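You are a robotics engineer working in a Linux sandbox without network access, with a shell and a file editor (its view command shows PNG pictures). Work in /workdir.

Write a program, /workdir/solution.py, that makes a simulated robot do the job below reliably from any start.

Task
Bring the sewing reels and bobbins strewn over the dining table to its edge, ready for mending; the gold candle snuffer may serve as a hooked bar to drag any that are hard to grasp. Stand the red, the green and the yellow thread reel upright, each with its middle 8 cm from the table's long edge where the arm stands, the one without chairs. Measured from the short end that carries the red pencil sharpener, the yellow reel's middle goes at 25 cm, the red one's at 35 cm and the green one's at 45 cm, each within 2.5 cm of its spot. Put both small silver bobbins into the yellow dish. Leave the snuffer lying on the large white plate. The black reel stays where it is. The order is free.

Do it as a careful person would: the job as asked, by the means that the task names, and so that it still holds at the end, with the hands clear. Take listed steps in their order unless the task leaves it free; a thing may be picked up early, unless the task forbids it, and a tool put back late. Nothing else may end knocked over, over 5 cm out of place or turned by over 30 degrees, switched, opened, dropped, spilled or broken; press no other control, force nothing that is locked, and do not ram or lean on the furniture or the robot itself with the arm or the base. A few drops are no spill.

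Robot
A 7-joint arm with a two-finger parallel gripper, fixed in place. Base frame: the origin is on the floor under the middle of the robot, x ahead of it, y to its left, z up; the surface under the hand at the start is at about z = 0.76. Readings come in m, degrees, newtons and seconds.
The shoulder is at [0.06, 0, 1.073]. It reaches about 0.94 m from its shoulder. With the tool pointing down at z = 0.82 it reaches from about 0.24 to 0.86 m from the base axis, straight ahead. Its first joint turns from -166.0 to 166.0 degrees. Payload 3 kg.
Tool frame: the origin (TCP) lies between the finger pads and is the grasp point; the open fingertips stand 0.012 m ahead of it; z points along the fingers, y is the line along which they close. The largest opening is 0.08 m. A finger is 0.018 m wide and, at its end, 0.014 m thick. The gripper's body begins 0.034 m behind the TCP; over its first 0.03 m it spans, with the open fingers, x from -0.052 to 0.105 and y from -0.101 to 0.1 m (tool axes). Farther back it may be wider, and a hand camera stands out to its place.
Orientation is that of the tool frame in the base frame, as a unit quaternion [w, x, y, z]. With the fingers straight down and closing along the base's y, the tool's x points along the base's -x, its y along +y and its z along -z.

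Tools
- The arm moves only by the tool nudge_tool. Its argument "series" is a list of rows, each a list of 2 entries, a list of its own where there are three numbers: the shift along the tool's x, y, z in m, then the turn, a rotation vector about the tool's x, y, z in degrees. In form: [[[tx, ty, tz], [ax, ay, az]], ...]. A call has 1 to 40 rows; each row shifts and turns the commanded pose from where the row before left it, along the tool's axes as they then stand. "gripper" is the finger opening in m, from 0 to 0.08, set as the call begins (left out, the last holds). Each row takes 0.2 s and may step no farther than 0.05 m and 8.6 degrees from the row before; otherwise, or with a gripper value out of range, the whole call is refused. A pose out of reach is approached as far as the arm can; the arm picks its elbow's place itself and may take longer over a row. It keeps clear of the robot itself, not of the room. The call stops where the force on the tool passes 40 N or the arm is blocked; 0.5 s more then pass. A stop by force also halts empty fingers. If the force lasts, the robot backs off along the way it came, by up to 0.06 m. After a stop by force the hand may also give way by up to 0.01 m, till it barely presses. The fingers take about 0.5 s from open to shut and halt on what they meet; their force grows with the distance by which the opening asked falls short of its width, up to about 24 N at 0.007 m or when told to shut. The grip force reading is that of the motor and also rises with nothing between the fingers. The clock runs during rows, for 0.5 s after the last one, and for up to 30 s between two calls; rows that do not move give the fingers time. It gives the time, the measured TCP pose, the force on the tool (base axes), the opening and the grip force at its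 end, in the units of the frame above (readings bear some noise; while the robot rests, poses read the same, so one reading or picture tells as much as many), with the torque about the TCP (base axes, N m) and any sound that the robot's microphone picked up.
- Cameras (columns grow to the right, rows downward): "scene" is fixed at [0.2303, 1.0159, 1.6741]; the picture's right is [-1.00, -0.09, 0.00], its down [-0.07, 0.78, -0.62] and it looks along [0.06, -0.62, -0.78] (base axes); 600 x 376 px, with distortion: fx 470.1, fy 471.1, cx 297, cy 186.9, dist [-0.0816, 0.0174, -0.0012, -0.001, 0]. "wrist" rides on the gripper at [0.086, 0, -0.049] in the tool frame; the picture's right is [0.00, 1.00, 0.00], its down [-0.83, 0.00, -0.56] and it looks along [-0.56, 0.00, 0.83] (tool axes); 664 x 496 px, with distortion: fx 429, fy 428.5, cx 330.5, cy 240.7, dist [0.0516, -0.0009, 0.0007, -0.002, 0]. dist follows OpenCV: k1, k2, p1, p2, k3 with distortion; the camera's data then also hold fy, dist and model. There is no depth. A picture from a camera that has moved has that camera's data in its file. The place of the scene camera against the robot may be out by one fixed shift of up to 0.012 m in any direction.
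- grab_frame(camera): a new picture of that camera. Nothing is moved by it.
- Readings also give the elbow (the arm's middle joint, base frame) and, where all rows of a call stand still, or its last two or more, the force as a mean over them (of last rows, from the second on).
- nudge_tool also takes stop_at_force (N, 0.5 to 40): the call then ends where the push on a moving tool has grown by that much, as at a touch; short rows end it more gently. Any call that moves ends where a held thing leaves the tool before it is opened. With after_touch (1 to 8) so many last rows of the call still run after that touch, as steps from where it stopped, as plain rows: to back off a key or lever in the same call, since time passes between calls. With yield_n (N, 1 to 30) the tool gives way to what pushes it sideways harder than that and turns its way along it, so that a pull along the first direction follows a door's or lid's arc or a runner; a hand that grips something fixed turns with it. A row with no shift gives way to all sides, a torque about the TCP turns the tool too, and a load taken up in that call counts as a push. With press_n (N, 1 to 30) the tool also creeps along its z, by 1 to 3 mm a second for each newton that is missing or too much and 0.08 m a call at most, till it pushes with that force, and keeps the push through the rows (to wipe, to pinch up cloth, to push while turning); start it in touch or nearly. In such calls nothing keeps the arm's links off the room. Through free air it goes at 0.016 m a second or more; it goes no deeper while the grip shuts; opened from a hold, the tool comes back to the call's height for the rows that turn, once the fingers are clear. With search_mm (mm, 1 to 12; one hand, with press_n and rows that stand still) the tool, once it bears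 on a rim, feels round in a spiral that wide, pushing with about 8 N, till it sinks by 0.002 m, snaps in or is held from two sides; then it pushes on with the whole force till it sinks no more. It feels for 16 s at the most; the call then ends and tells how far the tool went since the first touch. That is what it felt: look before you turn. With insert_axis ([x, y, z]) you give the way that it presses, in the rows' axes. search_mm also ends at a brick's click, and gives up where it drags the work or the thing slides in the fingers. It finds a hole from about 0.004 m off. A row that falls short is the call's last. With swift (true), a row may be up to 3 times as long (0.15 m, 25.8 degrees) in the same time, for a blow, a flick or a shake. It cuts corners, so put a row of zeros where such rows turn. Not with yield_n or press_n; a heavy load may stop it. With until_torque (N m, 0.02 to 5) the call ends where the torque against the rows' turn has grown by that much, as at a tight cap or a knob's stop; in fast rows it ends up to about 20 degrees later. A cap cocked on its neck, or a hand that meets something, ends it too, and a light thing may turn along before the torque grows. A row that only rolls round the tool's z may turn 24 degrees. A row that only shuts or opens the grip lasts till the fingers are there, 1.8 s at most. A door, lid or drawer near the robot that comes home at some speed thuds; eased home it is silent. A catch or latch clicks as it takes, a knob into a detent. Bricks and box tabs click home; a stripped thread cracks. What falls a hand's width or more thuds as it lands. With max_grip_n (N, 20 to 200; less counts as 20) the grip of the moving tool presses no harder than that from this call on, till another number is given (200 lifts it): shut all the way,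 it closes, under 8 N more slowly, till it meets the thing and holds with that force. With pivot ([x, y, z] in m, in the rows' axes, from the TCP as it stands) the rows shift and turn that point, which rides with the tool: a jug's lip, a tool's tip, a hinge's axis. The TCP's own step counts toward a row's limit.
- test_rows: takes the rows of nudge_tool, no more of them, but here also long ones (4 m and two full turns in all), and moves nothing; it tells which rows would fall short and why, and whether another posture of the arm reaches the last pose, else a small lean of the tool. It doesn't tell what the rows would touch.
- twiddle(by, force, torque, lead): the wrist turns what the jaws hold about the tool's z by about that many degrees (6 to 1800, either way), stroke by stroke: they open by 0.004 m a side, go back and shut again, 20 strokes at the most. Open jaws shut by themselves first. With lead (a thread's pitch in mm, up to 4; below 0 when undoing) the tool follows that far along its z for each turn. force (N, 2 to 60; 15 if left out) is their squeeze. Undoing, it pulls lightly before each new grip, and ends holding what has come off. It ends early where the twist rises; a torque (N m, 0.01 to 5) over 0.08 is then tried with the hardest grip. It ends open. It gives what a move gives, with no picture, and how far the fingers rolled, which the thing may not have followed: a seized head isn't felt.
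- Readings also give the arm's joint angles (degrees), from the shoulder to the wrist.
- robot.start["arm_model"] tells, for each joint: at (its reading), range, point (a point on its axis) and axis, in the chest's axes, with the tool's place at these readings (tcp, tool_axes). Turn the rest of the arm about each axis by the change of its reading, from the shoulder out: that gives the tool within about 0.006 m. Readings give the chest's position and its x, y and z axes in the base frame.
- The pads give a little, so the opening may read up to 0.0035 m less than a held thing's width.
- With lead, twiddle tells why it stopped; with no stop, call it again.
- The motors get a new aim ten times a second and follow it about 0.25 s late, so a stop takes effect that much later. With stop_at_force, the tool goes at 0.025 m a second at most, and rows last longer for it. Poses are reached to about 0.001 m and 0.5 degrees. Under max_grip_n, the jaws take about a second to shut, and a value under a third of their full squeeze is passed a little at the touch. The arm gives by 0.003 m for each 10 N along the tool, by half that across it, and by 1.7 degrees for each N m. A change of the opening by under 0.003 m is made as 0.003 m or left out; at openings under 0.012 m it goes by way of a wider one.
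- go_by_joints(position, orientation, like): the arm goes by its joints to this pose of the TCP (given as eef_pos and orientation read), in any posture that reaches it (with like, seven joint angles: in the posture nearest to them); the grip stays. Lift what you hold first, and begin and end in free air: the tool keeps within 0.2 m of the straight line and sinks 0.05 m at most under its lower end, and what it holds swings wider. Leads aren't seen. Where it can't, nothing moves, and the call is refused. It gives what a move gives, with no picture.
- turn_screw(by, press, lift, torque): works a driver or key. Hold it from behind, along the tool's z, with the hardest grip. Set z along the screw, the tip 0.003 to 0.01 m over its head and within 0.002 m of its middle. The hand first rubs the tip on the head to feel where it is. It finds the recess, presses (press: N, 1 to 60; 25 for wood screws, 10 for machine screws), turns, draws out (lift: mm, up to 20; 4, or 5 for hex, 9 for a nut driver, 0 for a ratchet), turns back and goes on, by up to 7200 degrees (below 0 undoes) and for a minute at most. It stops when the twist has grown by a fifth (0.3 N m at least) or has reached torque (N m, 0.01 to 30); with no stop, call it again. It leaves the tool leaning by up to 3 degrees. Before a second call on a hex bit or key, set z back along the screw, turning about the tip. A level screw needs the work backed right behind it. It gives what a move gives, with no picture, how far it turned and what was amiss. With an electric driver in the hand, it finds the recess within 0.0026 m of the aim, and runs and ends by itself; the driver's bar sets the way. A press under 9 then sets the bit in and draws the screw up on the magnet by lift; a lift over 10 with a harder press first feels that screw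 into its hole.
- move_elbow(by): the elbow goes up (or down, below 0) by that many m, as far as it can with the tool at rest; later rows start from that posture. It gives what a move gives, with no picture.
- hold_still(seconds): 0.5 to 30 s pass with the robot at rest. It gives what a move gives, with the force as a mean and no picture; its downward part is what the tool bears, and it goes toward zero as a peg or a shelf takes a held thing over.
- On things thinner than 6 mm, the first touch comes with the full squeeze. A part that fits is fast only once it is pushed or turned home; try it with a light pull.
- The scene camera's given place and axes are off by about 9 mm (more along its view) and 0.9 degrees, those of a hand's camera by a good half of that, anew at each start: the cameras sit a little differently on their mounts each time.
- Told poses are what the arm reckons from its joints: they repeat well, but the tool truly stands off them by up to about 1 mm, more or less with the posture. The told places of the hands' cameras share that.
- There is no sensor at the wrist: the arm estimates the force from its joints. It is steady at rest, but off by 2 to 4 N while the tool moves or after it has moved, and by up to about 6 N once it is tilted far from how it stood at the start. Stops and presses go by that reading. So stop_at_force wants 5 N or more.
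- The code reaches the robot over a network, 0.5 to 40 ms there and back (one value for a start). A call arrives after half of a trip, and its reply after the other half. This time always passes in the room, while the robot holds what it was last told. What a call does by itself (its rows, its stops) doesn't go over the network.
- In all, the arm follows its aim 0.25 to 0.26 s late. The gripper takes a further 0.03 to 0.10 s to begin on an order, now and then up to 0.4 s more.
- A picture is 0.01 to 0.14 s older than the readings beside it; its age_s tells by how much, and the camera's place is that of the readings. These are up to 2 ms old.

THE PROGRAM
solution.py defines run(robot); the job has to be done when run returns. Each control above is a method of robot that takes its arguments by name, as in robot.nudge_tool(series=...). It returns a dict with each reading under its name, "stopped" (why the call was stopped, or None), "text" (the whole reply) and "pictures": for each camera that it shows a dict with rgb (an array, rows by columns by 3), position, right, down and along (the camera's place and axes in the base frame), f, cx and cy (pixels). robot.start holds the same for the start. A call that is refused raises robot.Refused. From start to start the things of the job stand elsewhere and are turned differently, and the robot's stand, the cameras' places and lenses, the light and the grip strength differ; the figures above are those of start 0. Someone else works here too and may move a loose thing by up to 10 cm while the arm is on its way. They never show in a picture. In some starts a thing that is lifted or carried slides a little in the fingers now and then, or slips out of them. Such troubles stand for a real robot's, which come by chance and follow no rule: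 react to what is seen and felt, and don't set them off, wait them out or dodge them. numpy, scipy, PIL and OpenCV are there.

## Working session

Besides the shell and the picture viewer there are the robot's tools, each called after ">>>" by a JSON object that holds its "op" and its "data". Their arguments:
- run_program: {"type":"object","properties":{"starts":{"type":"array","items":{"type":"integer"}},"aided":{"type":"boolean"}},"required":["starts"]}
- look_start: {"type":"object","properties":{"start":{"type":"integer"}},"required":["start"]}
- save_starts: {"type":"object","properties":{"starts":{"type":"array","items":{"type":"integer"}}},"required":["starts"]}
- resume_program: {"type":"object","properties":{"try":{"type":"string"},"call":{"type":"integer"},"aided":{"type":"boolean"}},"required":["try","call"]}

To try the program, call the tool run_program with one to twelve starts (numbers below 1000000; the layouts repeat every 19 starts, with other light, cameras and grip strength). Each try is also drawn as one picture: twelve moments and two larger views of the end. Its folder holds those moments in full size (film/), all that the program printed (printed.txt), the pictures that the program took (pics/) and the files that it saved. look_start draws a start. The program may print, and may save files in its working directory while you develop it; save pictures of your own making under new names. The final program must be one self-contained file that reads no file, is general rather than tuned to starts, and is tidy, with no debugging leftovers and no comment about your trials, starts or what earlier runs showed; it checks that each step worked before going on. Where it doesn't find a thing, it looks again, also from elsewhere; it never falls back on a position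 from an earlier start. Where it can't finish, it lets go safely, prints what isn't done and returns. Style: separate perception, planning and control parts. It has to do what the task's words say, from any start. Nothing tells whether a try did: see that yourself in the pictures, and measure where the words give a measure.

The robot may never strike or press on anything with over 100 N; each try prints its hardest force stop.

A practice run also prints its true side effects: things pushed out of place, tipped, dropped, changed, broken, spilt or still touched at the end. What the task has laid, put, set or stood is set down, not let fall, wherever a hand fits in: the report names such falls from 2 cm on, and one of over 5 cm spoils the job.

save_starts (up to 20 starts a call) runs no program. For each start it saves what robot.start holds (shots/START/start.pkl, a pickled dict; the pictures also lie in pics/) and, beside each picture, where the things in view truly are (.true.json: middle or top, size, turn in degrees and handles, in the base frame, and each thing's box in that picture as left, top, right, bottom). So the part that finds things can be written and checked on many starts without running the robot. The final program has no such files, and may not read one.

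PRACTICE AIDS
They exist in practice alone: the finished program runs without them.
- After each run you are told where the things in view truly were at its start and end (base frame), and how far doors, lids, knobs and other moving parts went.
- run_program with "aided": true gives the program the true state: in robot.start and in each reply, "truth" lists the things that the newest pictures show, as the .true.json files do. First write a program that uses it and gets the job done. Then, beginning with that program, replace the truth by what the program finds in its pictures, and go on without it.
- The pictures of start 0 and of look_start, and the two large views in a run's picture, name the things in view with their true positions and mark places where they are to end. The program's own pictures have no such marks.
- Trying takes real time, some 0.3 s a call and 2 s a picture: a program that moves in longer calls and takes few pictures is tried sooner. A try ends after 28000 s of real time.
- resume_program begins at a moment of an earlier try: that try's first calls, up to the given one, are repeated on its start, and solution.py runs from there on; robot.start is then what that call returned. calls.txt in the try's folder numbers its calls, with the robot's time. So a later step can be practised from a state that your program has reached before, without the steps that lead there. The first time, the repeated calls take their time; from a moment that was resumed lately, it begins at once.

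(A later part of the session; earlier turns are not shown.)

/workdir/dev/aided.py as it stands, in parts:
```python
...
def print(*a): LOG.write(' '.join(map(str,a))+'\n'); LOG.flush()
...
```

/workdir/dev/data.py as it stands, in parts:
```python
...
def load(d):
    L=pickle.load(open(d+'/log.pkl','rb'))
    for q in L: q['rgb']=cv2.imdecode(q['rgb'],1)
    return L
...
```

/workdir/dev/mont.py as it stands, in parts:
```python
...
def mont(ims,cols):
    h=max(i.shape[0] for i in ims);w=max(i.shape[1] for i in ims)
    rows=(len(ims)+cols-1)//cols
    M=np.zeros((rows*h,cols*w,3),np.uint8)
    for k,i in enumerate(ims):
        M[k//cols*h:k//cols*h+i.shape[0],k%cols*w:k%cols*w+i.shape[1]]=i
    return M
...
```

```bash
cd /workdir && cat src/a_head.py src/b_perception.py
```

```text
"""Lay out the sewing things at the edge of the dining table.

Perception finds the table and the things in the hand camera's pictures, planning chooses
views, grasps and ways, control moves the arm, and the job ties these together.
Lengths are in m, angles in degrees, places in the base frame.
"""
import math
from dataclasses import dataclass, field, replace
from itertools import product

import cv2
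import numpy as np
from scipy.optimize import least_squares
from scipy.spatial.transform import Rotation

# The job: each reel's distance from the sharpener's end and from the long edge.
SPOTS = {"yellow": 0.25, "red": 0.35, "green": 0.45}
SPOT_INSET = 0.08
SPOT_TOLERANCE = 0.015

# The things. Heights count from the table top.
TABLE_Z = 0.76
DISH_RADIUS, DISH_HEIGHT, DISH_FLOOR = 0.0392, 0.036, 0.004
PLATE_RADIUS, PLATE_HEIGHT = 0.099, 0.02
HANDLE_RADIUS, ROD_RADIUS, BELL_RADIUS = 0.0075, 0.00175, 0.014
# The snuffer's stations count from its middle towards the bell.
HANDLE_END, ROD_START, ROD_BEND, ROD_END, BELL_AT = -0.109, -0.029, 0.047, 0.081, 0.090
ROD_RISE = ([ROD_START, ROD_BEND, ROD_END], [0.0003, 0.002, 0.0145])


@dataclass(frozen=True)
class Spool:
    """The shape of a reel or a bobbin: two flanges and a barrel."""
    radius: float
    length: float
    barrel: float
    flange: float


REEL = Spool(0.013, 0.040, 0.0115, 0.003)
BOBBIN = Spool(0.0105, 0.012, 0.004, 0.001)

# The hand, in tool axes.
FINGER_TIP, FINGER_WIDTH, FINGER_THICKNESS, BODY_FRONT = 0.0125, 0.018, 0.014, -0.034
MAX_GAP = 0.08
CAMERA_AT, CAMERA_ALONG = np.array([0.086, 0.0, -0.049]), np.array([-0.562, 0.0, 0.827])

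UP = np.array([0.0, 0.0, 1.0])


def heading(angle):
    """The level unit vector that points this many degrees from the base's x."""
    angle = np.radians(angle)
    return np.stack([np.cos(angle), np.sin(angle), np.zeros_like(angle)], axis=-1)


def bearing(vector):
    return math.degrees(math.atan2(vector[1], vector[0]))


def wrap(angle, lowest=-180.0):
    return (angle - lowest) % 360.0 + lowest


def unit(vector):
    return vector / np.maximum(np.linalg.norm(vector, axis=-1, keepdims=True), 1e-9)


def apart(a, b):
    """The distance between two places as seen from above."""
    return math.hypot(a[0] - b[0], a[1] - b[1])


def at_height(place, height):
    return np.array([place[0], place[1], TABLE_Z + height])


def square_grid(reach, step):
    ticks = np.arange(-math.ceil(reach / step), math.ceil(reach / step) + 1) * step
    return np.stack(np.meshgrid(ticks, ticks), axis=-1).reshape(-1, 2)


# ======================================================================================
# Perception
# ======================================================================================

# Ranges of log brightness, greenness and warmth, in pictures balanced on the table's wood.
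COLOURS = {
    "red": ((-1.3, 1.2), (-1.1, -0.27), (0.36, 1.45)),
    "green": ((-1.3, 1.2), (0.3, 1.3), (-0.3, 0.4)),
    "yellow": ((-0.8, 1.2), (0.27, 0.95), (0.52, 1.5)),
    "tan": ((-0.15, 1.0), (0.06, 0.3), (0.4, 1.0)),
    "silver": ((-0.35, 2.0), (-0.13, 0.17), (-0.3, 0.42)),
    "white": ((0.5, 2.0), (-0.13, 0.17), (-0.3, 0.38)),
    "gold": ((-1.0, 2.0), (0.35, 1.35), (0.95, 2.6)),
    "dish": ((-1.5, 2.0), (0.62, 3.0), (1.05, 4.0)),
    "sharpener": ((-1.0, 1.0), (-2.0, -0.55), (0.7, 2.4)),
    "wood": ((-0.5, 0.6), (-0.11, 0.1), (0.42, 1.15)),
    "brown": ((-1.6, 0.8), (-0.2, 0.2), (0.4, 1.4)),
    "floor": ((-0.6, 2.5), (-0.17, 0.2), (-0.4, 0.33)),
}


def likeness(features, colour):
    """How well features fit a colour, from 0 to 1; NaN where nothing is seen."""
    low, high = np.array(COLOURS[colour], np.float32).T
    inside = np.minimum(features - low, high - features) / np.float32([0.2, 0.06, 0.1])
    return np.clip(np.minimum(np.minimum(inside[..., 0], inside[..., 1]), inside[..., 2]) + 0.5, 0, 1)


def share(values, axis=-1):
    """The mean, with unseen samples counting as zero."""
    return np.nan_to_num(values).mean(axis=axis)


def disc(diameter):
    size = 2 * int(diameter / 2) + 1
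    return cv2.getStructuringElement(cv2.MORPH_ELLIPSE, (size, size))


def outward_normals(curve):
    """Unit normals of a convex curve of pixels, pointing away from its middle."""
    normals = unit(np.gradient(curve, axis=0)[:, ::-1] * [1, -1])
    return normals if np.sum(normals * (curve - curve.mean(axis=0))) > 0 else -normals


class View:
    """A picture with its camera. `mount` is the camera's shift and turn off its told place."""

    def __init__(self, picture, mount=None, gap=None):
        self.mount = np.zeros(6) if mount is None else mount
        self.told_origin = np.array(picture["position"], float)
        self.told_axes = np.array([picture["right"], picture["down"], picture["along"]], float).T
        self.focal = np.array([picture["f"], picture.get("fy", picture["f"])], float)
        self.principal = np.array([picture["cx"], picture["cy"]], float)
        self.distortion = np.array(picture.get("dist", np.zeros(5)), float)
        hidden = self.finger_mask(picture["rgb"].shape[:2], gap)
        self.features = self.balanced_features(picture["rgb"], hidden)

    def finger_mask(self, shape, gap):
        """The pixels that the fingers may cover at this opening."""
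        mask = np.zeros(shape, np.uint8)
        if gap is None:
            return mask > 0
        axes = np.array([[0.0, 1.0, 0.0], np.cross(CAMERA_ALONG, [0.0, 1.0, 0.0]), CAMERA_ALONG])
        for side in (-1, 1):
            for low, high in (((FINGER_TIP, 0.0), (-0.006, 0.003)), ((-0.006, 0.003), (-0.02, 0.02))):
                corners = np.array([(x * FINGER_WIDTH / 2, side * (gap / 2 + y), z)
                                    for z, flare in (low, high) for x in (-1, 1)
                                    for y in (-0.001, FINGER_THICKNESS + flare)])
                pixels = self.pixels_of((corners - CAMERA_AT) @ axes.T)
                cv2.fillConvexPoly(mask, cv2.convexHull(pixels.astype(np.int32)), 1)
        return cv2.dilate(mask, np.ones((55, 55), np.uint8)) > 0

    @staticmethod
    def balanced_features(rgb, hidden):
        logs = np.log(cv2.GaussianBlur(np.asarray(rgb, np.float32), (0, 0), 0.8) + 5)
        features = logs @ np.float32([[0.4, -1, 1], [0.45, 2, 0], [0.15, -1, -1]])
        wood = features[(features[..., 2] > 0.5) & (np.abs(features[..., 1]) < 0.22) & ~hidden]
        if len(wood) < 2000:
            wood = np.float32([[np.median(features[..., 0]) - 0.5, 0.0, 0.85]])
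        features -= [np.median(wood[:, 0]), np.median(wood[:, 1]), np.percentile(wood[:, 2], 70) - 0.85]
        features[hidden] = np.nan
        return features

    @property
    def origin(self):
        return self.told_origin + self.told_axes @ self.mount[:3]

    @property
    def axes(self):
        return self.told_axes @ cv2.Rodrigues(self.mount[3:])[0]

    def pixels_of(self, local):
        depth = np.where(local[..., 2] > 0.01, local[..., 2], 0.01)
        x, y = np.clip(local[..., 0] / depth, -2, 2), np.clip(local[..., 1] / depth, -2, 2)
        k1, k2, p1, p2, k3 = self.distortion
        r2 = x * x + y * y
        gain = 1 + r2 * (k1 + r2 * (k2 + r2 * k3))
        bent = np.stack([x * gain + 2 * p1 * x * y + p2 * (r2 + 2 * x * x),
                         y * gain + p1 * (r2 + 2 * y * y) + 2 * p2 * x * y], axis=-1)
        return bent * self.focal + self.principal

    def project(self, points):
        return self.pixels_of((points - self.origin) @ self.axes)

    def on_level(self, pixels, height):
        """Where the rays through these pixels meet the level at this height over the table."""
        pixels = np.asarray(pixels, float)
        matrix = np.array([[self.focal[0], 0, self.principal[0]], [0, self.focal[1], self.principal[1]], [0, 0, 1]])
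        flat = cv2.undistortPoints(pixels.reshape(-1, 1, 2), matrix, self.distortion).reshape(-1, 2)
        rays = np.column_stack([flat, np.ones(len(flat))]) @ self.axes.T
        reach = (TABLE_Z + height - self.origin[2]) / np.minimum(rays[:, 2:], -0.02)
        return (self.origin + reach * rays).reshape(*pixels.shape[:-1], 3)

    def scale_at(self, point):
        """Pixels per metre at this place."""
        return self.focal[0] / max((point - self.origin) @ self.axes[:, 2], 0.02)

    def sample(self, pixels):
        pixels = np.asarray(pixels, np.float32)
        rows = pixels.reshape(-1, pixels.shape[-2] if pixels.ndim > 1 else 1, 2)
        values = cv2.remap(self.features, rows, None, cv2.INTER_LINEAR, borderValue=(math.nan,) * 3)
        return values.reshape(*pixels.shape[:-1], 3)

    def colour_at(self, points, colour):
        return likeness(self.sample(self.project(points)), colour)

    def mask(self, colour):
        return (np.nan_to_num(likeness(self.features, colour)) > 0.5).astype(np.uint8)

    def shows(self, point, radius=0.0):
        ring = point + radius * heading(np.arange(0.0, 360.0, 30.0))
        return bool(np.isfinite(self.sample(self.project(ring))).all())

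    def edge_strength(self, pixels, normals, spread):
        """The contrast across an outline at each of its pixels, from 0 to 1."""
        step = self.sample(pixels + spread * normals) - self.sample(pixels - spread * normals)
        return np.tanh(np.sqrt((step * step) @ np.float32([1.0, 1.0, 0.5])) / 0.3)

    def blobs(self, mask, height, smallest, largest):
        """The middles, on the given level, of a mask's patches with an area in this range."""
        _, _, stats, middles = cv2.connectedComponentsWithStats(mask)
        found = []
        for pixel_count, middle in zip(stats[1:, cv2.CC_STAT_AREA], middles[1:]):
            if pixel_count >= 20:
                place = self.on_level(middle, height)
                if smallest < pixel_count / self.scale_at(place) ** 2 < largest:
                    found.append(place)
        return found


@dataclass(frozen=True)
class Table:
    """A frame on the table top: along the long edge by the arm, and inwards from it."""
    origin: np.ndarray
    along: np.ndarray
    inward: np.ndarray

    def place(self, along, inward):
        return self.origin + along * self.along + inward * self.inward

    def coordinates(self, points):
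        return (points - self.origin) @ self.along, (points - self.origin) @ self.inward


def border_points(view):
    """Places where wood borders on floor, each with the level direction into the wood."""
    floor = cv2.morphologyEx(view.mask("floor"), cv2.MORPH_CLOSE, disc(7))
    floor = cv2.morphologyEx(floor, cv2.MORPH_OPEN, disc(15))
    rows, columns = np.nonzero(cv2.dilate(floor, disc(3)) > floor)
    if not len(rows):
        return np.zeros((0, 3)), np.zeros((0, 3))
    soft = cv2.GaussianBlur(floor.astype(np.float32), (0, 0), 4)
    into = -unit(np.stack([slope[rows, columns] for slope in np.gradient(soft)[::-1]], axis=-1))
    pixels = np.column_stack([columns, rows]).astype(float)
    wooden = share(likeness(view.sample(pixels[:, None] + into[:, None] * [[5], [10], [16], [24]]), "brown"))
    places = view.on_level(pixels, 0.0)
    tangents = unit(view.on_level(pixels + into[:, ::-1] * [1, -1], 0.0) - places)
    normals = np.cross(UP, tangents)
    normals *= np.sign(np.sum(normals * (view.on_level(pixels + into, 0.0) - places), axis=1, keepdims=True))
    keep = (wooden > 0.7) & (np.linalg.norm(places - view.origin, axis=1) < 3 * (view.origin[2] - TABLE_Z))
    return places[keep], normals[keep]


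def densest(values, width):
    """Which values lie in the fullest window of this width."""
    if not len(values):
        return np.zeros(0, bool)
    ordered = np.sort(values)
    first = ordered[np.argmax(np.searchsorted(ordered, ordered + width) - np.arange(len(ordered)))]
    return (values >= first) & (values <= first + width)


def find_long_edge(views, stand):
    """The edge that has the arm's stand outside it, as a Table with its origin opposite the stand."""
    places, normals = (np.vstack(part) for part in zip(*map(border_points, views)))
    best = np.zeros((0, 3))
    for inward in heading(np.arange(0.0, 360.0, 1.0)):
        depth = (places - stand) @ inward
        facing = (normals @ inward > 0.95) & (depth > 0.1) & (depth < 0.8)
        line = places[facing][densest(depth[facing], 0.02)]
        if len(line) > len(best):
            best = line
    if len(best) < 100:
        return None
    dx, dy, x, y = cv2.fitLine(best[:, :2].astype(np.float32), cv2.DIST_HUBER, 0.002, 1e-4, 1e-4).ravel()
    inward, point = np.array([-dy, dx, 0.0], float), at_height((x, y), 0.0)
    depth = (point - stand) @ inward
    inward *= np.sign(depth)
    return Table(at_height(stand + abs(depth) * inward, 0.0), np.cross(UP, inward), inward)


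def find_short_end(views, edge, side):
    """The Table that starts at the corner on one side (+1 left, -1 right), if that end is seen."""
    places, normals = (np.vstack(part) for part in zip(*map(border_points, views)))
    along, inward = edge.coordinates(places)
    facing = (normals @ edge.along * side < -0.95) & (inward > 0.01) & (inward < 0.45)
    line = densest(along[facing], 0.02)
    if line.sum() < 80 or np.ptp(np.percentile(inward[facing][line], [5, 95])) < 0.15:
        return None
    return Table(edge.place(np.median(along[facing][line]), 0.0), -side * edge.along, edge.inward)


def shows_sharpener(view, table):
    """Whether a bulky red thing stands at the short end where this Table starts."""
    red = cv2.morphologyEx(view.mask("sharpener"), cv2.MORPH_OPEN, disc(7))
    places = [table.coordinates(place) for place in view.blobs(red, 0.05, 0.0012, 0.04)]
    return any(-0.08 < along < 0.18 and 0.0 < inward < 1.2 for along, inward in places)


@dataclass(frozen=True)
class Sighting:
    """A thing found in a view. `lying` is the heading of a spool that lies on its side."""
    kind: str
    view: View
    pixel: np.ndarray
    height: float
    score: float
    lying: float = None

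    @property
    def place(self):
        return self.view.on_level(self.pixel, self.height)


class SpoolSketch:
    """How a spool in a given pose would look in a view: its outline and sample pixels."""

    def __init__(self, view, shape, place, lying):
        axis = UP if lying is None else heading(lying)
        middle = at_height(place, shape.length / 2 if lying is None else shape.radius)
        sight = unit(view.origin - middle)
        axis = axis * math.copysign(1.0, axis @ sight)
        facing = axis @ sight
        front = unit(sight - facing * axis)
        across = np.cross(axis, front)

        def arc(station, radius, span, count):
            angles = np.radians(np.linspace(-span, span, count))[:, None]
            return view.project(middle + station * axis + radius * (np.cos(angles) * front + np.sin(angles) * across))

        face = (shape.length - shape.flange) / 2
        self.height = shape.length / 2 + face if lying is None else shape.radius
        self.anchor = view.project(at_height(place, self.height))
        self.scale = view.scale_at(middle)
        curves = [arc(face, shape.radius, 174, 30), arc(-face - shape.flange / 3, shape.radius, 75, 11)]
        normals = [outward_normals(curve) for curve in curves]
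        hidden = (shape.radius - shape.barrel) * facing / math.sqrt(1.0001 - facing ** 2)
        stations = np.linspace(-0.8 * face, max(0.75 * face - hidden, -0.7 * face), 5)
        if shape is REEL and facing < 0.95:
            for side in (-1, 1):
                curves.append(view.project(middle + stations[:, None] * axis + side * shape.barrel * across))
                normals.append(np.tile(unit(curves[-1][2] - view.project(middle + stations[2] * axis)), (5, 1)))
        self.outline, self.normals = np.vstack(curves), np.vstack(normals)
        self.barrel = np.vstack([arc(station, shape.barrel, 45, 3) for station in stations])
        if facing > 0.3:
            self.ends = np.vstack([arc(shape.length / 2, part * shape.radius, 160, 8) for part in (0.3, 0.7)])
        else:
            self.ends = np.vstack([arc(side * face, shape.radius, 50, 6) for side in (-1, 1)])
        rim = cv2.convexHull(self.outline.astype(np.float32))[:, 0]
        self.around = rim + unit(rim - rim.mean(axis=0)) * 0.005 * self.scale

    def match(self, view, kind, shifts, spread):
        """Scores for the edges, the flanges' colour and the rest, for each shift in the picture."""
        shifts = shifts[:, None]
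        edges = share(view.edge_strength(self.outline + shifts, self.normals, spread))
        ends = share(likeness(view.sample(self.ends + shifts), "silver" if kind == "bobbin" else "tan"))
        if kind == "bobbin":
            rest = share(likeness(view.sample(self.around + shifts), "brown"))
        else:
            rest = share(likeness(view.sample(self.barrel + shifts), kind))
        return edges, ends, rest


def fit_spool(view, kind, place, lying, reach):
    """The best fit of a spool within reach of a place, with the weakest of its three scores."""
    shape = BOBBIN if kind == "bobbin" else REEL
    for step, colour_weight in ((0.0015, 0.5), (0.0003, 0.1)):
        sketch = SpoolSketch(view, shape, place, lying)
        shifts = square_grid(reach, step) * sketch.scale
        edges, ends, rest = sketch.match(view, kind, shifts, max(1.3, 0.8 * step * sketch.scale))
        best = np.argmax(edges + colour_weight * (ends + rest))
        pixel = sketch.anchor + shifts[best]
        place, reach = view.on_level(pixel, sketch.height), 0.0015
    score = 0.6 * edges[best] + 0.2 * (ends[best] + rest[best])
    return Sighting(kind, view, pixel, sketch.height, float(score), lying), min(edges[best], ends[best], rest[best])


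def spool_at(view, kind, place):
    """The reel of this colour, or the bobbin, that makes the coloured patch seen at a place."""
    best, weakest = fit_spool(view, kind, place, None, 0.012)
    if best.score < 0.9:
        place = view.on_level(view.project(place), 0.012)
        fits = [fit_spool(view, kind, place, angle, 0.009) for angle in np.arange(0.0, 180.0, 20.0)]
        rough = max(fits, key=lambda fit: fit[0].score)[0]
        if rough.score > max(best.score - 0.05, 0.5):
            fits = [fit_spool(view, kind, rough.place, rough.lying + turn, 0.0015) for turn in range(-10, 11, 2)]
            lying = max(fits, key=lambda fit: fit[0].score)
            if lying[0].score > best.score + 0.04:
                best, weakest = lying
    return best if best.score > 0.7 and weakest > 0.5 else None


def find_spools(view, kind, wanted):
    """All reels of one colour, or all bobbins, at places that `wanted` accepts."""
    if kind == "bobbin":
        warmth = np.clip(np.nan_to_num(view.features[..., 2], nan=0.8) * 200, 0, 255).astype(np.uint8)
        cooler = cv2.medianBlur(warmth, 151).astype(int) - warmth > 40
        mask = cv2.morphologyEx(view.mask("silver") * cooler, cv2.MORPH_CLOSE, disc(3))
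        patches = view.blobs(mask, 0.008, 0.00008, 0.0011)
    else:
        patches = view.blobs(cv2.morphologyEx(view.mask(kind), cv2.MORPH_OPEN, disc(3)), 0.018, 0.00007, 0.0013)
    fits = [spool_at(view, kind, place) for place in patches if wanted(place)]
    return [fit for fit in fits if fit]


def find_round(view, kind, wanted):
    """The dish or the plate: a disc of its colour and size, placed by the edge of its rim."""
    colour, radius, height = {"dish": ("dish", DISH_RADIUS, DISH_HEIGHT),
                              "plate": ("white", PLATE_RADIUS, PLATE_HEIGHT)}[kind]
    ring = heading(np.arange(0.0, 360.0, 6.0))
    rows, columns = np.nonzero(view.mask(colour)[::8, ::8])
    if len(rows) < 12:
        return []
    places = view.on_level(8.0 * np.column_stack([columns, rows]), height)
    places = places[wanted(places)]
    if not len(places):
        return []
    inside = np.nan_to_num(view.colour_at(places[:, None] + 0.85 * radius * ring[::2], colour))
    outside = np.nan_to_num(view.colour_at(places[:, None] + 1.2 * radius * ring[::2], colour), nan=1.0)
    fits = (inside * (1.2 - outside)).mean(axis=1)
    if fits.max() < 0.4:
        return []
    place = places[np.argmax(fits)]
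    for reach, step in ((0.016, 0.002), (0.002, 0.0003)):
        rim, scale = view.project(place + radius * ring), view.scale_at(place)
        shifts = square_grid(reach, step) @ np.eye(2, 3)
        spread = max(2.0, 0.001 * scale, step * scale)
        edges = view.edge_strength(view.project(place + shifts[:, None] + radius * ring), outward_normals(rim), spread)
        best = np.argmax(share(edges))
        place = place + shifts[best]
    score, filled = share(edges[best]), share(view.colour_at(place + 0.85 * radius * ring, colour))
    if score < 0.6 or filled < 0.6:
        return []
    return [Sighting(kind, view, view.project(place), height, float(score))]


def dish_contents(view, dish):
    """How many bobbins a view from above shows in the dish, and their mean offset from its middle."""
    offsets = square_grid(0.028, 0.001) @ np.eye(2, 3)
    offsets = offsets[np.linalg.norm(offsets, axis=1) < 0.028]
    features = view.sample(view.project(at_height(dish, DISH_FLOOR + BOBBIN.length) + offsets))
    metal = (features[:, 1] < 0.45) & (features[:, 2] < 0.85)
    tops = metal.sum() * 1e-6 / (math.pi * BOBBIN.radius ** 2)
    count = int(tops > 0.3) + int(tops > 1.4)
    return count, offsets[metal].mean(axis=0) if count else np.zeros(3)
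```

```bash
cd /workdir && cat dev/aided.py; cat dev/data.py dev/truth.py dev/t_detect.py dev/build.sh dev/mont.py
```

```text
import math, pickle
from dataclasses import dataclass, replace
import cv2, numpy as np
from scipy.spatial.transform import Rotation
np.set_printoptions(suppress=True,precision=4,linewidth=200)
TABLE_Z=.76; TIP=.0125
FLIP=np.diag([-1.,1.,-1.])
def heading(a): return np.array([math.cos(math.radians(a)),math.sin(math.radians(a))])
def bearing(v): return math.degrees(math.atan2(v[1],v[0]))
def wrap(a,lo=-180.): return (a-lo)%360+lo
@dataclass(frozen=True)
class Pose:
    at: np.ndarray; yaw: float; pitch: float=0.; roll: float=0.
    @property
    def axes(s): return FLIP@Rotation.from_euler('ZXY',[-s.yaw,s.roll,s.pitch],degrees=True).as_matrix()
    def shifted(s,d): return replace(s,at=s.at+d)
    def backed(s,d): return s.shifted(-d*s.axes[:,2])
    def at_z(s,z): return replace(s,at=np.array([*s.at[:2],z]))
SH=np.array([.06,0,1.073])
def twist(p): return wrap(p.yaw-bearing(p.at-SH),-135)
def stretch(p):
    z=p.axes[:,2]; F=p.at-.2094*z+0*z-SH; a=F@z; r=np.linalg.norm(F-a*z)
    return math.hypot(a,r-.088)
def ok(p,lim=.712): return stretch(p)<lim and -105<twist(p)<195 and np.linalg.norm((p.at-SH)[:2])>.22
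LOG=open('dbg.txt','w')
def print(*a): LOG.write(' '.join(map(str,a))+'\n'); LOG.flush()
def posture(p):
    z=p.axes[:,2]; F=p.at-.2094*z-SH; side=F-(F@z)*z; W=F-.088*side/np.linalg.norm(side)
    d=min(np.linalg.norm(W),.719); L1,L2=.3266,.3928
    bend=math.degrees(math.acos((d*d-L1*L1-L2*L2)/(2*L1*L2))); lift=math.degrees(math.acos((d*d+L1*L1-L2*L2)/(2*L1*d)))
    j2=math.degrees(math.acos(W[2]/np.linalg.norm(W)))-lift-14.6; j4=bend+26.8; az=bearing(W)
    lean=math.degrees(math.atan2(z[:2]@heading(az),-z[2]))
    return [az,j2,0,j4,0,180-lean-j2-j4,-twist(p)]
class Arm:
    def go(s,goal,gripper=None):
        if gripper is not None and abs(s.r['finger_gap']-gripper)>.003: s.follow([s.pose],gripper=gripper)
        x,y,z,w=Rotation.from_matrix(goal.axes).as_quat(); t=s.r['time_s']
        try: s.r=s.robot.go_by_joints(position=goal.at.tolist(),orientation=[w,x,y,z],like=posture(goal))
        except s.robot.Refused as e: print('  REFUSED',e); return s.travel(goal)
        print('   go',round(s.r['time_s']-t,1),np.round(1000*(s.measured().at-goal.at),1),np.round(np.array(s.r['joint angles'])-posture(goal)).astype(int),s.r['stopped'])
        s.pose=goal if not s.r['stopped'] else s.measured()

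    def __init__(s,robot): s.robot=robot; s.r=robot.start; s.pose=s.measured(); s.log=[]
    def measured(s):
        w,x,y,z=s.r['orientation']; a=Rotation.from_matrix(FLIP@Rotation.from_quat([x,y,z,w]).as_matrix()).as_euler('ZXY',degrees=True)
        return Pose(np.array(s.r['eef_pos']),-a[0],a[2],a[1])
    def rows(s,path):
        rows=[];prev=s.pose
        for p in path:
            R=prev.axes
            rows.append([(R.T@(p.at-prev.at)).tolist(),Rotation.from_matrix(R.T@p.axes).as_rotvec(degrees=True).tolist()]);prev=p
        return rows
    def follow(s,path,**kw):
        for k in range(0,len(path),40):
            part=path[k:k+40]
            s.r=s.robot.nudge_tool(series=s.rows(part),**kw); m=s.measured()
            e=np.linalg.norm(m.at-part[-1].at)
            if s.r['stopped'] or e>.003:
                print('   !',s.r['time_s'],'err',np.round((m.at-part[-1].at)*1000,1),(s.r['stopped'] or '')[:150],s.r['contact_force'],s.r['finger_gap'],s.r['joint angles'],[k for k in s.r if 'short' in k or 'sound' in k or 'hear' in k]); s.pose=m
                if s.r['stopped']: return s.r['stopped']
            else: s.pose=part[-1]
    def line(s,goal,step=.03,**kw):
        a=s.pose; n=max(1,math.ceil(np.linalg.norm(goal.at-a.at)/step))
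        return s.follow([replace(goal,at=a.at+(goal.at-a.at)*k/n) for k in range(1,n+1)],**kw)
    def travel(s,goal,step=.04,**kw):
        def co(p): d=(p.at-SH)[:2]; return np.array([np.linalg.norm(d),bearing(d),p.at[2],twist(p),p.pitch,p.roll])
        a,b=co(s.pose),co(goal); d=b-a
        n=max(1,math.ceil(max(math.hypot(d[0],math.radians(d[1])*max(a[0],b[0]),d[2])/step,(abs(d[1]+d[3])+abs(d[4])+abs(d[5]))/8)))
        path=[]
        for k in range(1,n+1):
            c=a+d*k/n; path.append(Pose(np.array([*(SH[:2]+c[0]*heading(c[1])),c[2]]),c[1]+c[3],c[4],c[5]))
        return s.follow(path+[goal],**kw)
    def grip(s,w,n=3):
        st=s.follow([s.pose]*n,gripper=w); print('   grip',w,s.r['finger_gap'],s.r['finger_force']); return st
    def pic(s,tag):
        r=s.robot.grab_frame(camera='wrist'); p=dict(r['pictures']['wrist']); s.p=p; s.truth=r['truth']
        q=dict(p); q['rgb']=cv2.imencode('.png',p['rgb'])[1]; q.update(tag=tag,truth=r['truth'],gap=s.r['finger_gap'],tcp=s.measured().at,axes=s.measured().axes,t=s.r['time_s']); s.log.append(q)
def view_pose(xy,yaw,d,pitch=0):
    for pull in np.arange(0,.5,.01):
        q=xy-pull*heading(bearing(xy-SH[:2])); R=Pose(None,yaw,pitch).axes
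        p=Pose(np.array([*q,.775])-R@np.array([-.562,0,.827])*d-R@np.array([.086,0,-.049]),yaw,pitch)
        if stretch(p)<.70: break
    v=(p.at-SH)[:2]
    if bearing(v)>105: v=np.linalg.norm(v)*heading(105); p=replace(p,at=np.array([*(SH[:2]+v),p.at[2]]))
    if np.linalg.norm(v)<.25: p=replace(p,at=np.array([*(SH[:2]+.25*heading(bearing(v))),p.at[2]]))
    return p
def project(p,X):
    Y=(np.asarray(X,float)-p['position'])@np.array([p['right'],p['down'],p['along']]).T
    return np.array([p['f']*Y[0]/Y[2]+p['cx'],p['fy']*Y[1]/Y[2]+p['cy']])
def run(robot):
    a=Arm(robot)
    try: job(a,robot)
    finally: pickle.dump(a.log,open('log.pkl','wb'))
def job(a,robot):
    W={}
    def absorb(T):
        cnt={}
        for t in T:
            if 'centre' not in t: continue
            L=W.setdefault(t['name'],[]); c=np.array(t['centre'])
            if t['name'] in('reel of thread','bobbin'):
                cnt.setdefault(t['name'],[]).append(t)
            elif not L: L.append(dict(t))
            elif len(L)==1 and 'coin' not in t['name']:
                if np.linalg.norm(c-L[0]['centre'])>.01 and c[2]<.785 and t['name']!=held[0]: print('  MOVED',t['name'],L[0]['centre'],c,t.get('yaw'))
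                L[0].update(t)
        for n,ts in cnt.items():
            L=W[n]; free=list(L); rest=[]
            for t in ts:
                m=[o for o in free if np.linalg.norm(np.array(o['centre'])-t['centre'])<.006]
                if m: m[0].update(t); free=[o for o in free if o is not m[0]]
                else: rest.append(t)
            for t in rest:
                if len(L)<(4 if n[0]=='r' else 2) and surveying[0]: L.append(dict(t)); continue
                if not free: continue
                c=[o for o in free if o is held[1]] or free
                o=min(c,key=lambda o:np.linalg.norm(np.array(o['centre'])-t['centre']))
                if o is not held[1]: print('  MOVED',n,o['centre'],t['centre'],t['tilt'])
                o.update(t); free=[x for x in free if x is not o]
    held=[None,None]; surveying=[True]
    def pic(tag): a.pic(tag); absorb(a.truth)
    T=robot.start['truth']; f=[t for t in T if t['name'].startswith('front')][0]
    n=f['yaw']+90; u=heading(n+90); v=heading(n); corner=np.array(f['top'][:2])-.95*u-.135*v
    tp=lambda x,y: corner+x*u+y*v
    u0=(SH[:2]-corner)@u
    az=bearing(a.pose.at-SH)
    a.travel(Pose(np.array([*(SH[:2]+.3*heading(az)),1.08]),az,15),gripper=.08); pic('first')
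    for x,y,dy,d,pt in [(u0+.42,.15,25,.42,0),(u0+.12,.18,-20,.42,0),(u0+.05,.45,0,.42,0),(u0-.15,.18,20,.42,0),(.15,.15,-45,.42,0),(.05,.55,-25,.45,-12),(.2,.12,80,.38,0),(u0,.12,160,.38,0),(u0+.3,.12,-60,.38,0)]:
        p=view_pose(tp(x,y),n+dy,d,pt); print('view',p.at,round(twist(p)),round(stretch(p),3))
        a.go(p); pic('survey')
    surveying[0]=False
    R=W['reel of thread']
    for o in R:
        cols=[]
        for q in a.log:
            c=np.array(o['centre']); d=q['position']-c
            if np.linalg.norm(d[:2])<.5*d[2]: continue
            px=project(q,c+[*(.011*d[:2]/np.linalg.norm(d[:2])),-.004]).round().astype(int)
            if 5<px[0]<659 and 5<px[1]<370: cols.append(cv2.imdecode(q['rgb'],1)[px[1]-2:px[1]+3,px[0]-2:px[0]+3].mean((0,1)))
        o['rgb']=np.median(cols,0)
    R.sort(key=lambda o:np.linalg.norm(np.array(o['centre'][:2])-tp(.08,.16))); R[0]['col']='black'
    S=sorted(R[1:],key=lambda o:o['rgb'][0]/o['rgb'][1]); print([o['rgb'] for o in S])
    goals={}
    for o,c,x in zip(S,['green','yellow','red'],[.45,.25,.35]): o['col']=c; o['goal']=tp(x,.08)
    def discs(skip):
        out=[]
        for nm,r in [('reel of thread',.013),('bobbin',.011),('sweet dish',.04),('side plate',.1),('tin of shoe polish',.036),('sponge',.05)]:
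            out+=[(np.array(o['centre'][:2]),r) for o in W.get(nm,[]) if o is not skip]
        for nm in ['candle snuffer','long lighter']:
            for o in W.get(nm,[]):
                if o is not skip: out+=[(np.array(o['centre'][:2])+s*heading(o['yaw']),.014) for s in np.linspace(-.095,.095,9)]
        return out
    def best_yaw(xy,skip,gap):
        D=discs(skip); az=bearing(xy-SH[:2])
        def cost(y):
            c=min(np.linalg.norm(xy+sg*(gap/2+.01)*heading(y+90)-p)-r-.015 for p,r in D for sg in(-1,1))
            return -min(c,.02)+abs(y-az)*1e-5
        return min(az+np.arange(-90,91,10),key=cost)
    def up(z=.90):
        if a.pose.at[2]<z-.005: a.line(a.pose.at_z(z))
    def guarded(goal,slack=.003):
        for k in range(3):
            st=a.line(goal,.005,stop_at_force=6)
            if not st or a.pose.at[2]-goal.at[2]<slack: return st
        return st
    def pick(o,z,gap,name,off=0):
        for attempt in range(6):
            up(); xy=np.array(o['centre'][:2]); yaw=best_yaw(xy,o,gap)
            a.go(Pose(np.array([*(xy-off*heading(yaw)),.90]),yaw),gripper=gap); pic('hover '+name)
            if o['tilt']>10: print('  LYING',o); a.go(view_pose(xy,yaw+60,.2)); pic('lying'); a.go(view_pose(xy,yaw,.35)); pic('lying'); return False
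            if np.linalg.norm(xy-o['centre'][:2])>.004: continue
            a.line(a.pose.at_z(z+.042)); pic('near '+name)
            if np.linalg.norm(xy-o['centre'][:2])>.004: continue
            guarded(a.pose.at_z(z)); pic('at '+name)
            if np.linalg.norm(xy-o['centre'][:2])>.004: continue
            a.grip(0); held[:]=[o['name'],o]
            if a.r['finger_gap']>.015: return True
            a.grip(gap)
        return False
    def lost(o,st):
        print('  LOST',st); pic('lost'); a.grip(.06); xy=a.pose.at[:2]; up(); a.go(view_pose(xy,a.pose.yaw,.35),gripper=.08); pic('after loss'); print('  now',o['centre'],o['yaw'],o['tilt']); held[:]=[None,None]
    def rel(o):
        m=a.measured(); print('   in hand',np.round(1000*m.axes.T@(o['centre']-m.at),1),o['tilt'],a.r['finger_gap'])
    def reel(o,goal):
        for k in range(3):
            print('REEL',o['col'],o['centre'],goal)
            if not pick(o,.788,.055,'reel'): return
            st=a.line(a.pose.at_z(.842))
            if not st: pic('held reel'); rel(o); st=a.travel(Pose(np.array([*goal,.842]),best_yaw(goal,o,.045)),.025)
            if not st: pic('held reel'); rel(o); st=a.line(a.pose.at_z(.806))
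            if st or a.r['finger_gap']<.015: lost(o,st); continue
            guarded(a.pose.at_z(.78),.014); pic('down reel'); rel(o)
            a.grip(.045); up(); pic('placed reel'); print('  placed',o['centre'],o['tilt']); held[:]=[None,None]; return
    def bobbin(o,side):
        dish=W['sweet dish'][0]
        for k in range(3):
            print('BOBBIN',o['centre'])
            if not pick(o,TABLE_Z+TIP+.004,.045,'bobbin',side*.004): return
            st=a.line(a.pose.at_z(.84))
            if not st: pic('held bobbin'); rel(o)
            while not st:
                xy=np.array(dish['centre'][:2]); yaw=bearing(xy-SH[:2])
                st=a.travel(Pose(np.array([*(xy+side*.0075*heading(yaw)),.85]),yaw),.025)
                if st: break
                pic('over dish'); rel(o)
                if np.linalg.norm(xy-dish['centre'][:2])<.003: break
            if st or a.r['finger_gap']<.015: lost(o,st); continue
            st=guarded(a.pose.at_z(.784+TIP))
            a.grip(.0245); up(); pic('placed bobbin'); print('  placed',np.array(o['centre'])-dish['centre'],o['tilt'],dish['yaw']); held[:]=[None,None]; return
    def sn_plan(o):
        c=np.array(o['centre'][:2]); best=None
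        for s,h,w in [(-.04,.0075,.015),(-.055,.0075,.015),(-.07,.0075,.015),(-.085,.0075,.015),(-.097,.0075,.015),(-.01,.0085,.0035),(.01,.009,.0035),(.035,.0097,.0035),(.063,.0155,.0035)]:
            gap=w+.016
            for flip in(0,180):
                for pitch in range(-15,41,5):
                    for roll in range(-27,28,3):
                        R=Pose(None,o['yaw']+flip,pitch,roll).axes
                        tips=np.array([[x,y,TIP] for x in(-.009,.009) for y in(-gap/2-.014,gap/2+.014)])@R.T
                        zt=.0015-tips[:,2].min()
                        # depth of the axis behind the fingertips, along the fingers
                        back=(zt-h)/-R[2,2]
                        if TIP-back+.009*abs(math.tan(math.radians(pitch)))<.004: continue
                        p=Pose(np.array([*(c+s*heading(o['yaw'])),TABLE_Z+h])-back*R[:,2],o['yaw']+flip,pitch,roll)
                        body=np.array([[x,y,-.034] for x,y in[(-.052,-.101),(-.052,.101),(.035,-.101),(.035,.101),(.105,-.03),(.105,.03)]])@R.T+p.at
                        if body[:,2].min()<TABLE_Z+.006 or not ok(p,.716): continue
                        cost=(s<-.075)*10+abs(s+.03)*100+abs(pitch)*.3+abs(roll)*.6+max(0,stretch(p)-.69)*800+(w<.01)*4+abs(twist(p))*.01
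                        if best is None or cost<best[0]: best=(cost,p,s,gap)
        return best
    def snuffer():
        o=W['candle snuffer'][0]; plate=W['side plate'][0]
        for k in range(6):
            up(.93); c=np.array(o['centre'][:2]); az=bearing(c-SH[:2])
            for dy in(35,-35): a.go(view_pose(c,az+dy,.28),gripper=.08); pic('snuffer view')
            c=np.array(o['centre'][:2]); b=sn_plan(o); print('SNUFFER',o['centre'],o['yaw'],o['tilt'],b)
            if b is None: return
            _,p,s,gap=b; print('  stretch',stretch(p),twist(p))
            a.go(p.backed(.12),gripper=gap); pic('hover snuffer')
            if np.linalg.norm(c-o['centre'][:2])>.004: continue
            a.line(p.backed(.04)); pic('near snuffer')
            if np.linalg.norm(c-o['centre'][:2])>.004: a.line(p.backed(.1)); continue
            guarded(p); print('  at',(a.measured().at-p.at)*1000,a.measured().pitch-p.pitch,a.measured().roll-p.roll,a.r['joint angles']); pic('at snuffer'); a.grip(0); held[:]=[o['name'],o]
            st=a.line(p.shifted(np.array([*(-.015*heading(az)),.07])),.015); pic('held snuffer'); rel(o)
            if st or o['centre'][2]<.8: lost(o,st); continue
            off=p.yaw-o['yaw']
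            for j in range(3):
                pc=np.array(plate['centre'][:2]); cands=[]
                for y in range(0,360,10):
                    q=replace(p,yaw=y+off,at=np.array([*(pc-.025*heading(y)+Rotation.from_euler('z',y+off-p.yaw,degrees=True).apply([*(p.at[:2]-c),0])[:2]),p.at[2]+.07]))
                    if ok(q,.69): cands.append((abs(twist(q)-twist(p))+5*max(0,posture(q)[0]-95),y,q))
                q=min(cands)[2]; st=a.travel(q,.025)
                if st: break
                a.go(q); pic('over plate'); rel(o)
                if np.linalg.norm(pc-plate['centre'][:2])<.004: break
            if st or o['centre'][2]<.8: lost(o,st); continue
            ax=np.array([*heading(q.yaw-off+90),0]); T=Rotation.from_rotvec(3.5*ax,degrees=True).as_matrix(); e=Rotation.from_matrix(FLIP@T@q.axes).as_euler('ZXY',degrees=True); q=Pose(q.at,-e[0],e[2],e[1]); zc=p.at[2]+.020-(s+.075)*.061
            a.line(q.at_z(zc+.015),.015); guarded(q.at_z(zc-(.002 if s<-.06 else .01)),.03); print('  contact',a.pose.at[2]-zc,s); pic('down snuffer'); print('  down',a.pose.at[2]-p.at[2],o['centre'],o['tilt'],o['foot_top_z'])
            a.grip(gap); a.line(a.pose.backed(.08)); up(.93); a.go(view_pose(pc,bearing(pc-SH[:2]),.33),gripper=.08); pic('placed snuffer'); print('  placed',np.array(o['centre'])-plate['centre'],o['yaw'],o['tilt'],o['foot_top_z']); held[:]=[None,None]; return
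    for o,side in zip(W['bobbin'],(1,-1)): bobbin(o,side)
    todo=list(S)
    while todo:
        o=max(todo,key=lambda o:min(np.linalg.norm(o['goal']-x['centre'][:2]) for x in R if x is not o)); todo=[x for x in todo if x is not o]
        reel(o,o['goal'])
    snuffer()
    up(.93)
    for x,y,dy in[(u0+.1,.15,0),(.35,.12,0)]:
        a.go(view_pose(tp(x,y),n+dy,.36),gripper=.08); pic('final')
import pickle,glob,cv2,numpy as np,os
def logs(pat='runs/00[678]_*'):
    return sorted(os.path.dirname(f) for f in glob.glob('/workdir/'+pat+'/log.pkl'))
def load(d):
    L=pickle.load(open(d+'/log.pkl','rb'))
    for q in L: q['rgb']=cv2.imdecode(q['rgb'],1)
    return L
def start_of(d): return int(d.split('start')[-1])
import json,numpy as np
def truth(s):
    T={}
    for c in ['scene','wrist']:
        for t in json.load(open(f'/workdir/shots/{s%19}/pics/000_{c}.true.json'))['things']:
            T[(t['name'],tuple(t.get('centre',t.get('top'))))]=t
    return list(T.values())
def frame(s):
    f=[t for t in truth(s) if t['name'].startswith('front')][0]
    a=np.radians(f['yaw']); u=-np.array([np.cos(a),np.sin(a)]); v=np.array([-np.sin(a),np.cos(a)])
    return np.array(f['top'][:2])-.95*u-.135*v,u,v
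if __name__=='__main__':
  for s in range(19):
    c,u,v=frame(s); f=lambda p:'(%.2f %.2f)'%((np.array(p[:2])-c)@u,(np.array(p[:2])-c)@v)
    o=f'{s} sh{f([.06,0])} '
    for n in ['reel of thread','bobbin','sweet dish','side plate','candle snuffer']:
        o+=n[:4]+''.join(f(t['centre']) for t in truth(s) if t['name']==n)+' '
    t=[t for t in truth(s) if t['name']=='candle snuffer'][0]; a=np.radians(t['yaw']); d=np.array([np.cos(a),np.sin(a)]); p=np.array(t['centre'][:2])-[.06,0]
    o+='r bell %.3f mid %.3f handle %.3f ang %.0f'%(np.linalg.norm(p+.095*d),np.linalg.norm(p),np.linalg.norm(p-.075*d),np.degrees(np.arccos(d@p/np.linalg.norm(p))))
    print(o)
  import pickle
  for s,px in [(0,(463,160)),(9,(483,192)),(5,(492,172))]:
    p=pickle.load(open(f'shots/{s}/start.pkl','rb'))['pictures']['scene']
    d=p['along']+p['right']*(px[0]-p['cx'])/p['f']+p['down']*(px[1]-p['cy'])/p['f']
    print(p['position']+d*(.75-p['position'][2])/d[2])
import sys,time; sys.path.insert(0,'/workdir/dev')
from data import *; from truth import frame; from sol import *
np.set_printoptions(suppress=True,precision=3,linewidth=200)
from multiprocessing import Pool
cv2.setNumThreads(1)
def one(d):
    L=load(d); c0,u,v=frame(start_of(d)); T=Table(np.array([*c0,.76]),np.array([*u,0]),np.array([*v,0])); out=[]
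    for i,q in enumerate(L):
        if q['tag'].split()[0] in('held','down','at'): continue
        t0=time.time(); V=View(q,None,q['gap'])
        def wanted(p):
            a,b=T.coordinates(p); return (a>0)&(b>0)&(b<.9)&(np.linalg.norm(p-V.origin,axis=-1)<.65)
        S=[s for k in('red','green','yellow','bobbin') for s in find_spools(V,k,wanted)]+[s for k in('dish','plate') for s in find_round(V,k,wanted)]
        dt=time.time()-t0; used=set()
        for t in q['truth']:
            nm={'reel of thread':'reel','bobbin':'bobbin','sweet dish':'dish','side plate':'plate'}.get(t['name'])
            if not nm: continue
            c=np.array(t['centre'])
            if nm=='reel' and T.coordinates(c)[0]<.1 or c[2]>.79 or (nm=='bobbin' and c[2]>.768): continue
            m=[j for j,s in enumerate(S) if (s.kind if s.kind not in SPOTS else 'reel')==nm and apart(s.place,c)<.022]
            used|=set(m); e=V.origin-c; ang=np.degrees(np.arctan2(np.hypot(*e[:2]),e[2]))
            if m: out.append(('hit' if S[m[0]].lying is None else 'lying',nm,d[-10:],i,q['tag'],round(S[m[0]].score,2),round(ang),V.project(c).round()))
            elif V.shows(c,{'dish':.045,'plate':.1}.get(nm,.025)) and wanted(c): out.append(('miss' if nm!='reel' or ang>20 else 'steep',nm,d[-10:],i,q['tag'],round(np.linalg.norm(e),2),round(ang),V.project(c).round()))
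        out+=[('false',s.kind,d[-10:],i,q['tag'],round(s.score,2),s.lying,s.pixel.round(),np.array(T.coordinates(s.place))) for j,s in enumerate(S) if j not in used]
        out.append(('time',dt))
    return out
if __name__=='__main__':
    R=sum(Pool(2).map(one,logs(*sys.argv[1:])),[]); pickle.dump(R,open('/tmp/det.pkl','wb'))
    from collections import Counter
    print(sorted(Counter(r[:2] for r in R if r[0]!='time').items()),np.percentile([r[1] for r in R if r[0]=='time'],[50,95,100]))
    for k in('reel','bobbin','dish','plate'): print(k,np.percentile([r[5] for r in R if r[:2]==('hit',k)],[0,1,5,50]))
    for w in('false','lying','miss'):
        X=[r for r in R if r[0]==w]
        for r in X[::max(1,len(X)//14)]: print(*r)
#!/bin/bash
# build.sh [extra]: joins src/*.py into solution.py, with an optional development tail
cd /workdir; cat src/*.py > dev/sol.py; cat src/*.py "$@" > solution.py
import pickle,numpy as np,cv2,json
def mont(ims,cols):
    h=max(i.shape[0] for i in ims);w=max(i.shape[1] for i in ims)
    rows=(len(ims)+cols-1)//cols
    M=np.zeros((rows*h,cols*w,3),np.uint8)
    for k,i in enumerate(ims):
        M[k//cols*h:k//cols*h+i.shape[0],k%cols*w:k%cols*w+i.shape[1]]=i
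    return M
if __name__=='__main__':
  for cam in ['scene','wrist']:
    ims=[]
    for s in range(19):
        d=pickle.load(open(f'shots/{s}/start.pkl','rb'))
        im=d['pictures'][cam]['rgb'][:,:,::-1].copy()
        cv2.putText(im,str(s),(5,25),0,0.9,(0,255,255),2)
        ims.append(im)
        if cam=='scene': print(s,d['eef_pos'],d['orientation'],d['pictures'][cam]['position'],im.shape,d['pictures'][cam]['f'],d['pictures']['wrist']['rgb'].shape,d['pictures']['wrist']['f'],d['pictures']['wrist']['position']-d['eef_pos'],d['pictures']['wrist']['along'],d['arm_model']['point'][0],d['chest position'])
    for k in range(0,19,9 if cam=='scene' else 6):
        cv2.imwrite(f'dev/{cam}_{k}.png',mont(ims[k:k+(9 if cam=='scene' else 6)],3))
```

View /workdir/start0/pics/000_scene.png

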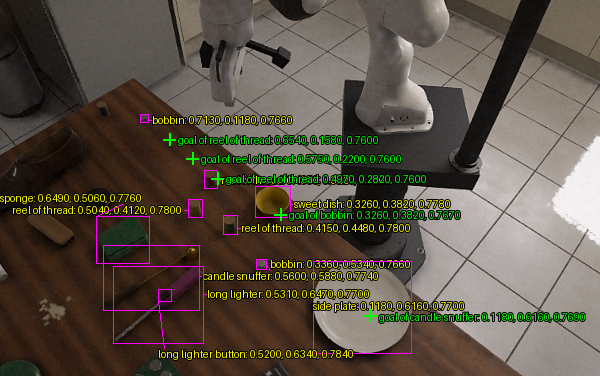

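```bash
cd /workdir && python3 - <<'E'
import sys; sys.path.insert(0,'dev')
from data import *; from mont import mont
L=load('runs/008_start3')
print([(i,q['tag']) for i,q in enumerate(L)])
cv2.imwrite('dev/m.png',mont([L[i]['rgb'][:,:,::-1] for i in range(0,9)],3))
E
```

```text
[(0, 'first'), (1, 'survey'), (2, 'survey'), (3, 'survey'), (4, 'survey'), (5, 'survey'), (6, 'survey'), (7, 'survey'), (8, 'survey'), (9, 'survey'), (10, 'hover bobbin'), (11, 'near bobbin'), (12, 'at bobbin'), (13, 'held bobbin'), (14, 'over dish'), (15, 'placed bobbin'), (16, 'hover bobbin'), (17, 'near bobbin'), (18, 'at bobbin'), (19, 'held bobbin'), (20, 'over dish'), (21, 'placed bobbin'), (22, 'hover reel'), (23, 'near reel'), (24, 'at reel'), (25, 'held reel'), (26, 'held reel'), (27, 'down reel'), (28, 'placed reel'), (29, 'hover reel'), (30, 'near reel'), (31, 'at reel'), (32, 'held reel'), (33, 'held reel'), (34, 'down reel'), (35, 'placed reel'), (36, 'hover reel'), (37, 'near reel'), (38, 'at reel'), (39, 'held reel'), (40, 'held reel'), (41, 'down reel'), (42, 'placed reel'), (43, 'snuffer view'), (44, 'snuffer view'), (45, 'hover snuffer'), (46, 'near snuffer'), (47, 'at snuffer'), (48, 'held snuffer'), (49, 'over plate'), (50, 'down snuffer'), (51, 'placed snuffer'), (52, 'final'), (53, 'final')]
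```

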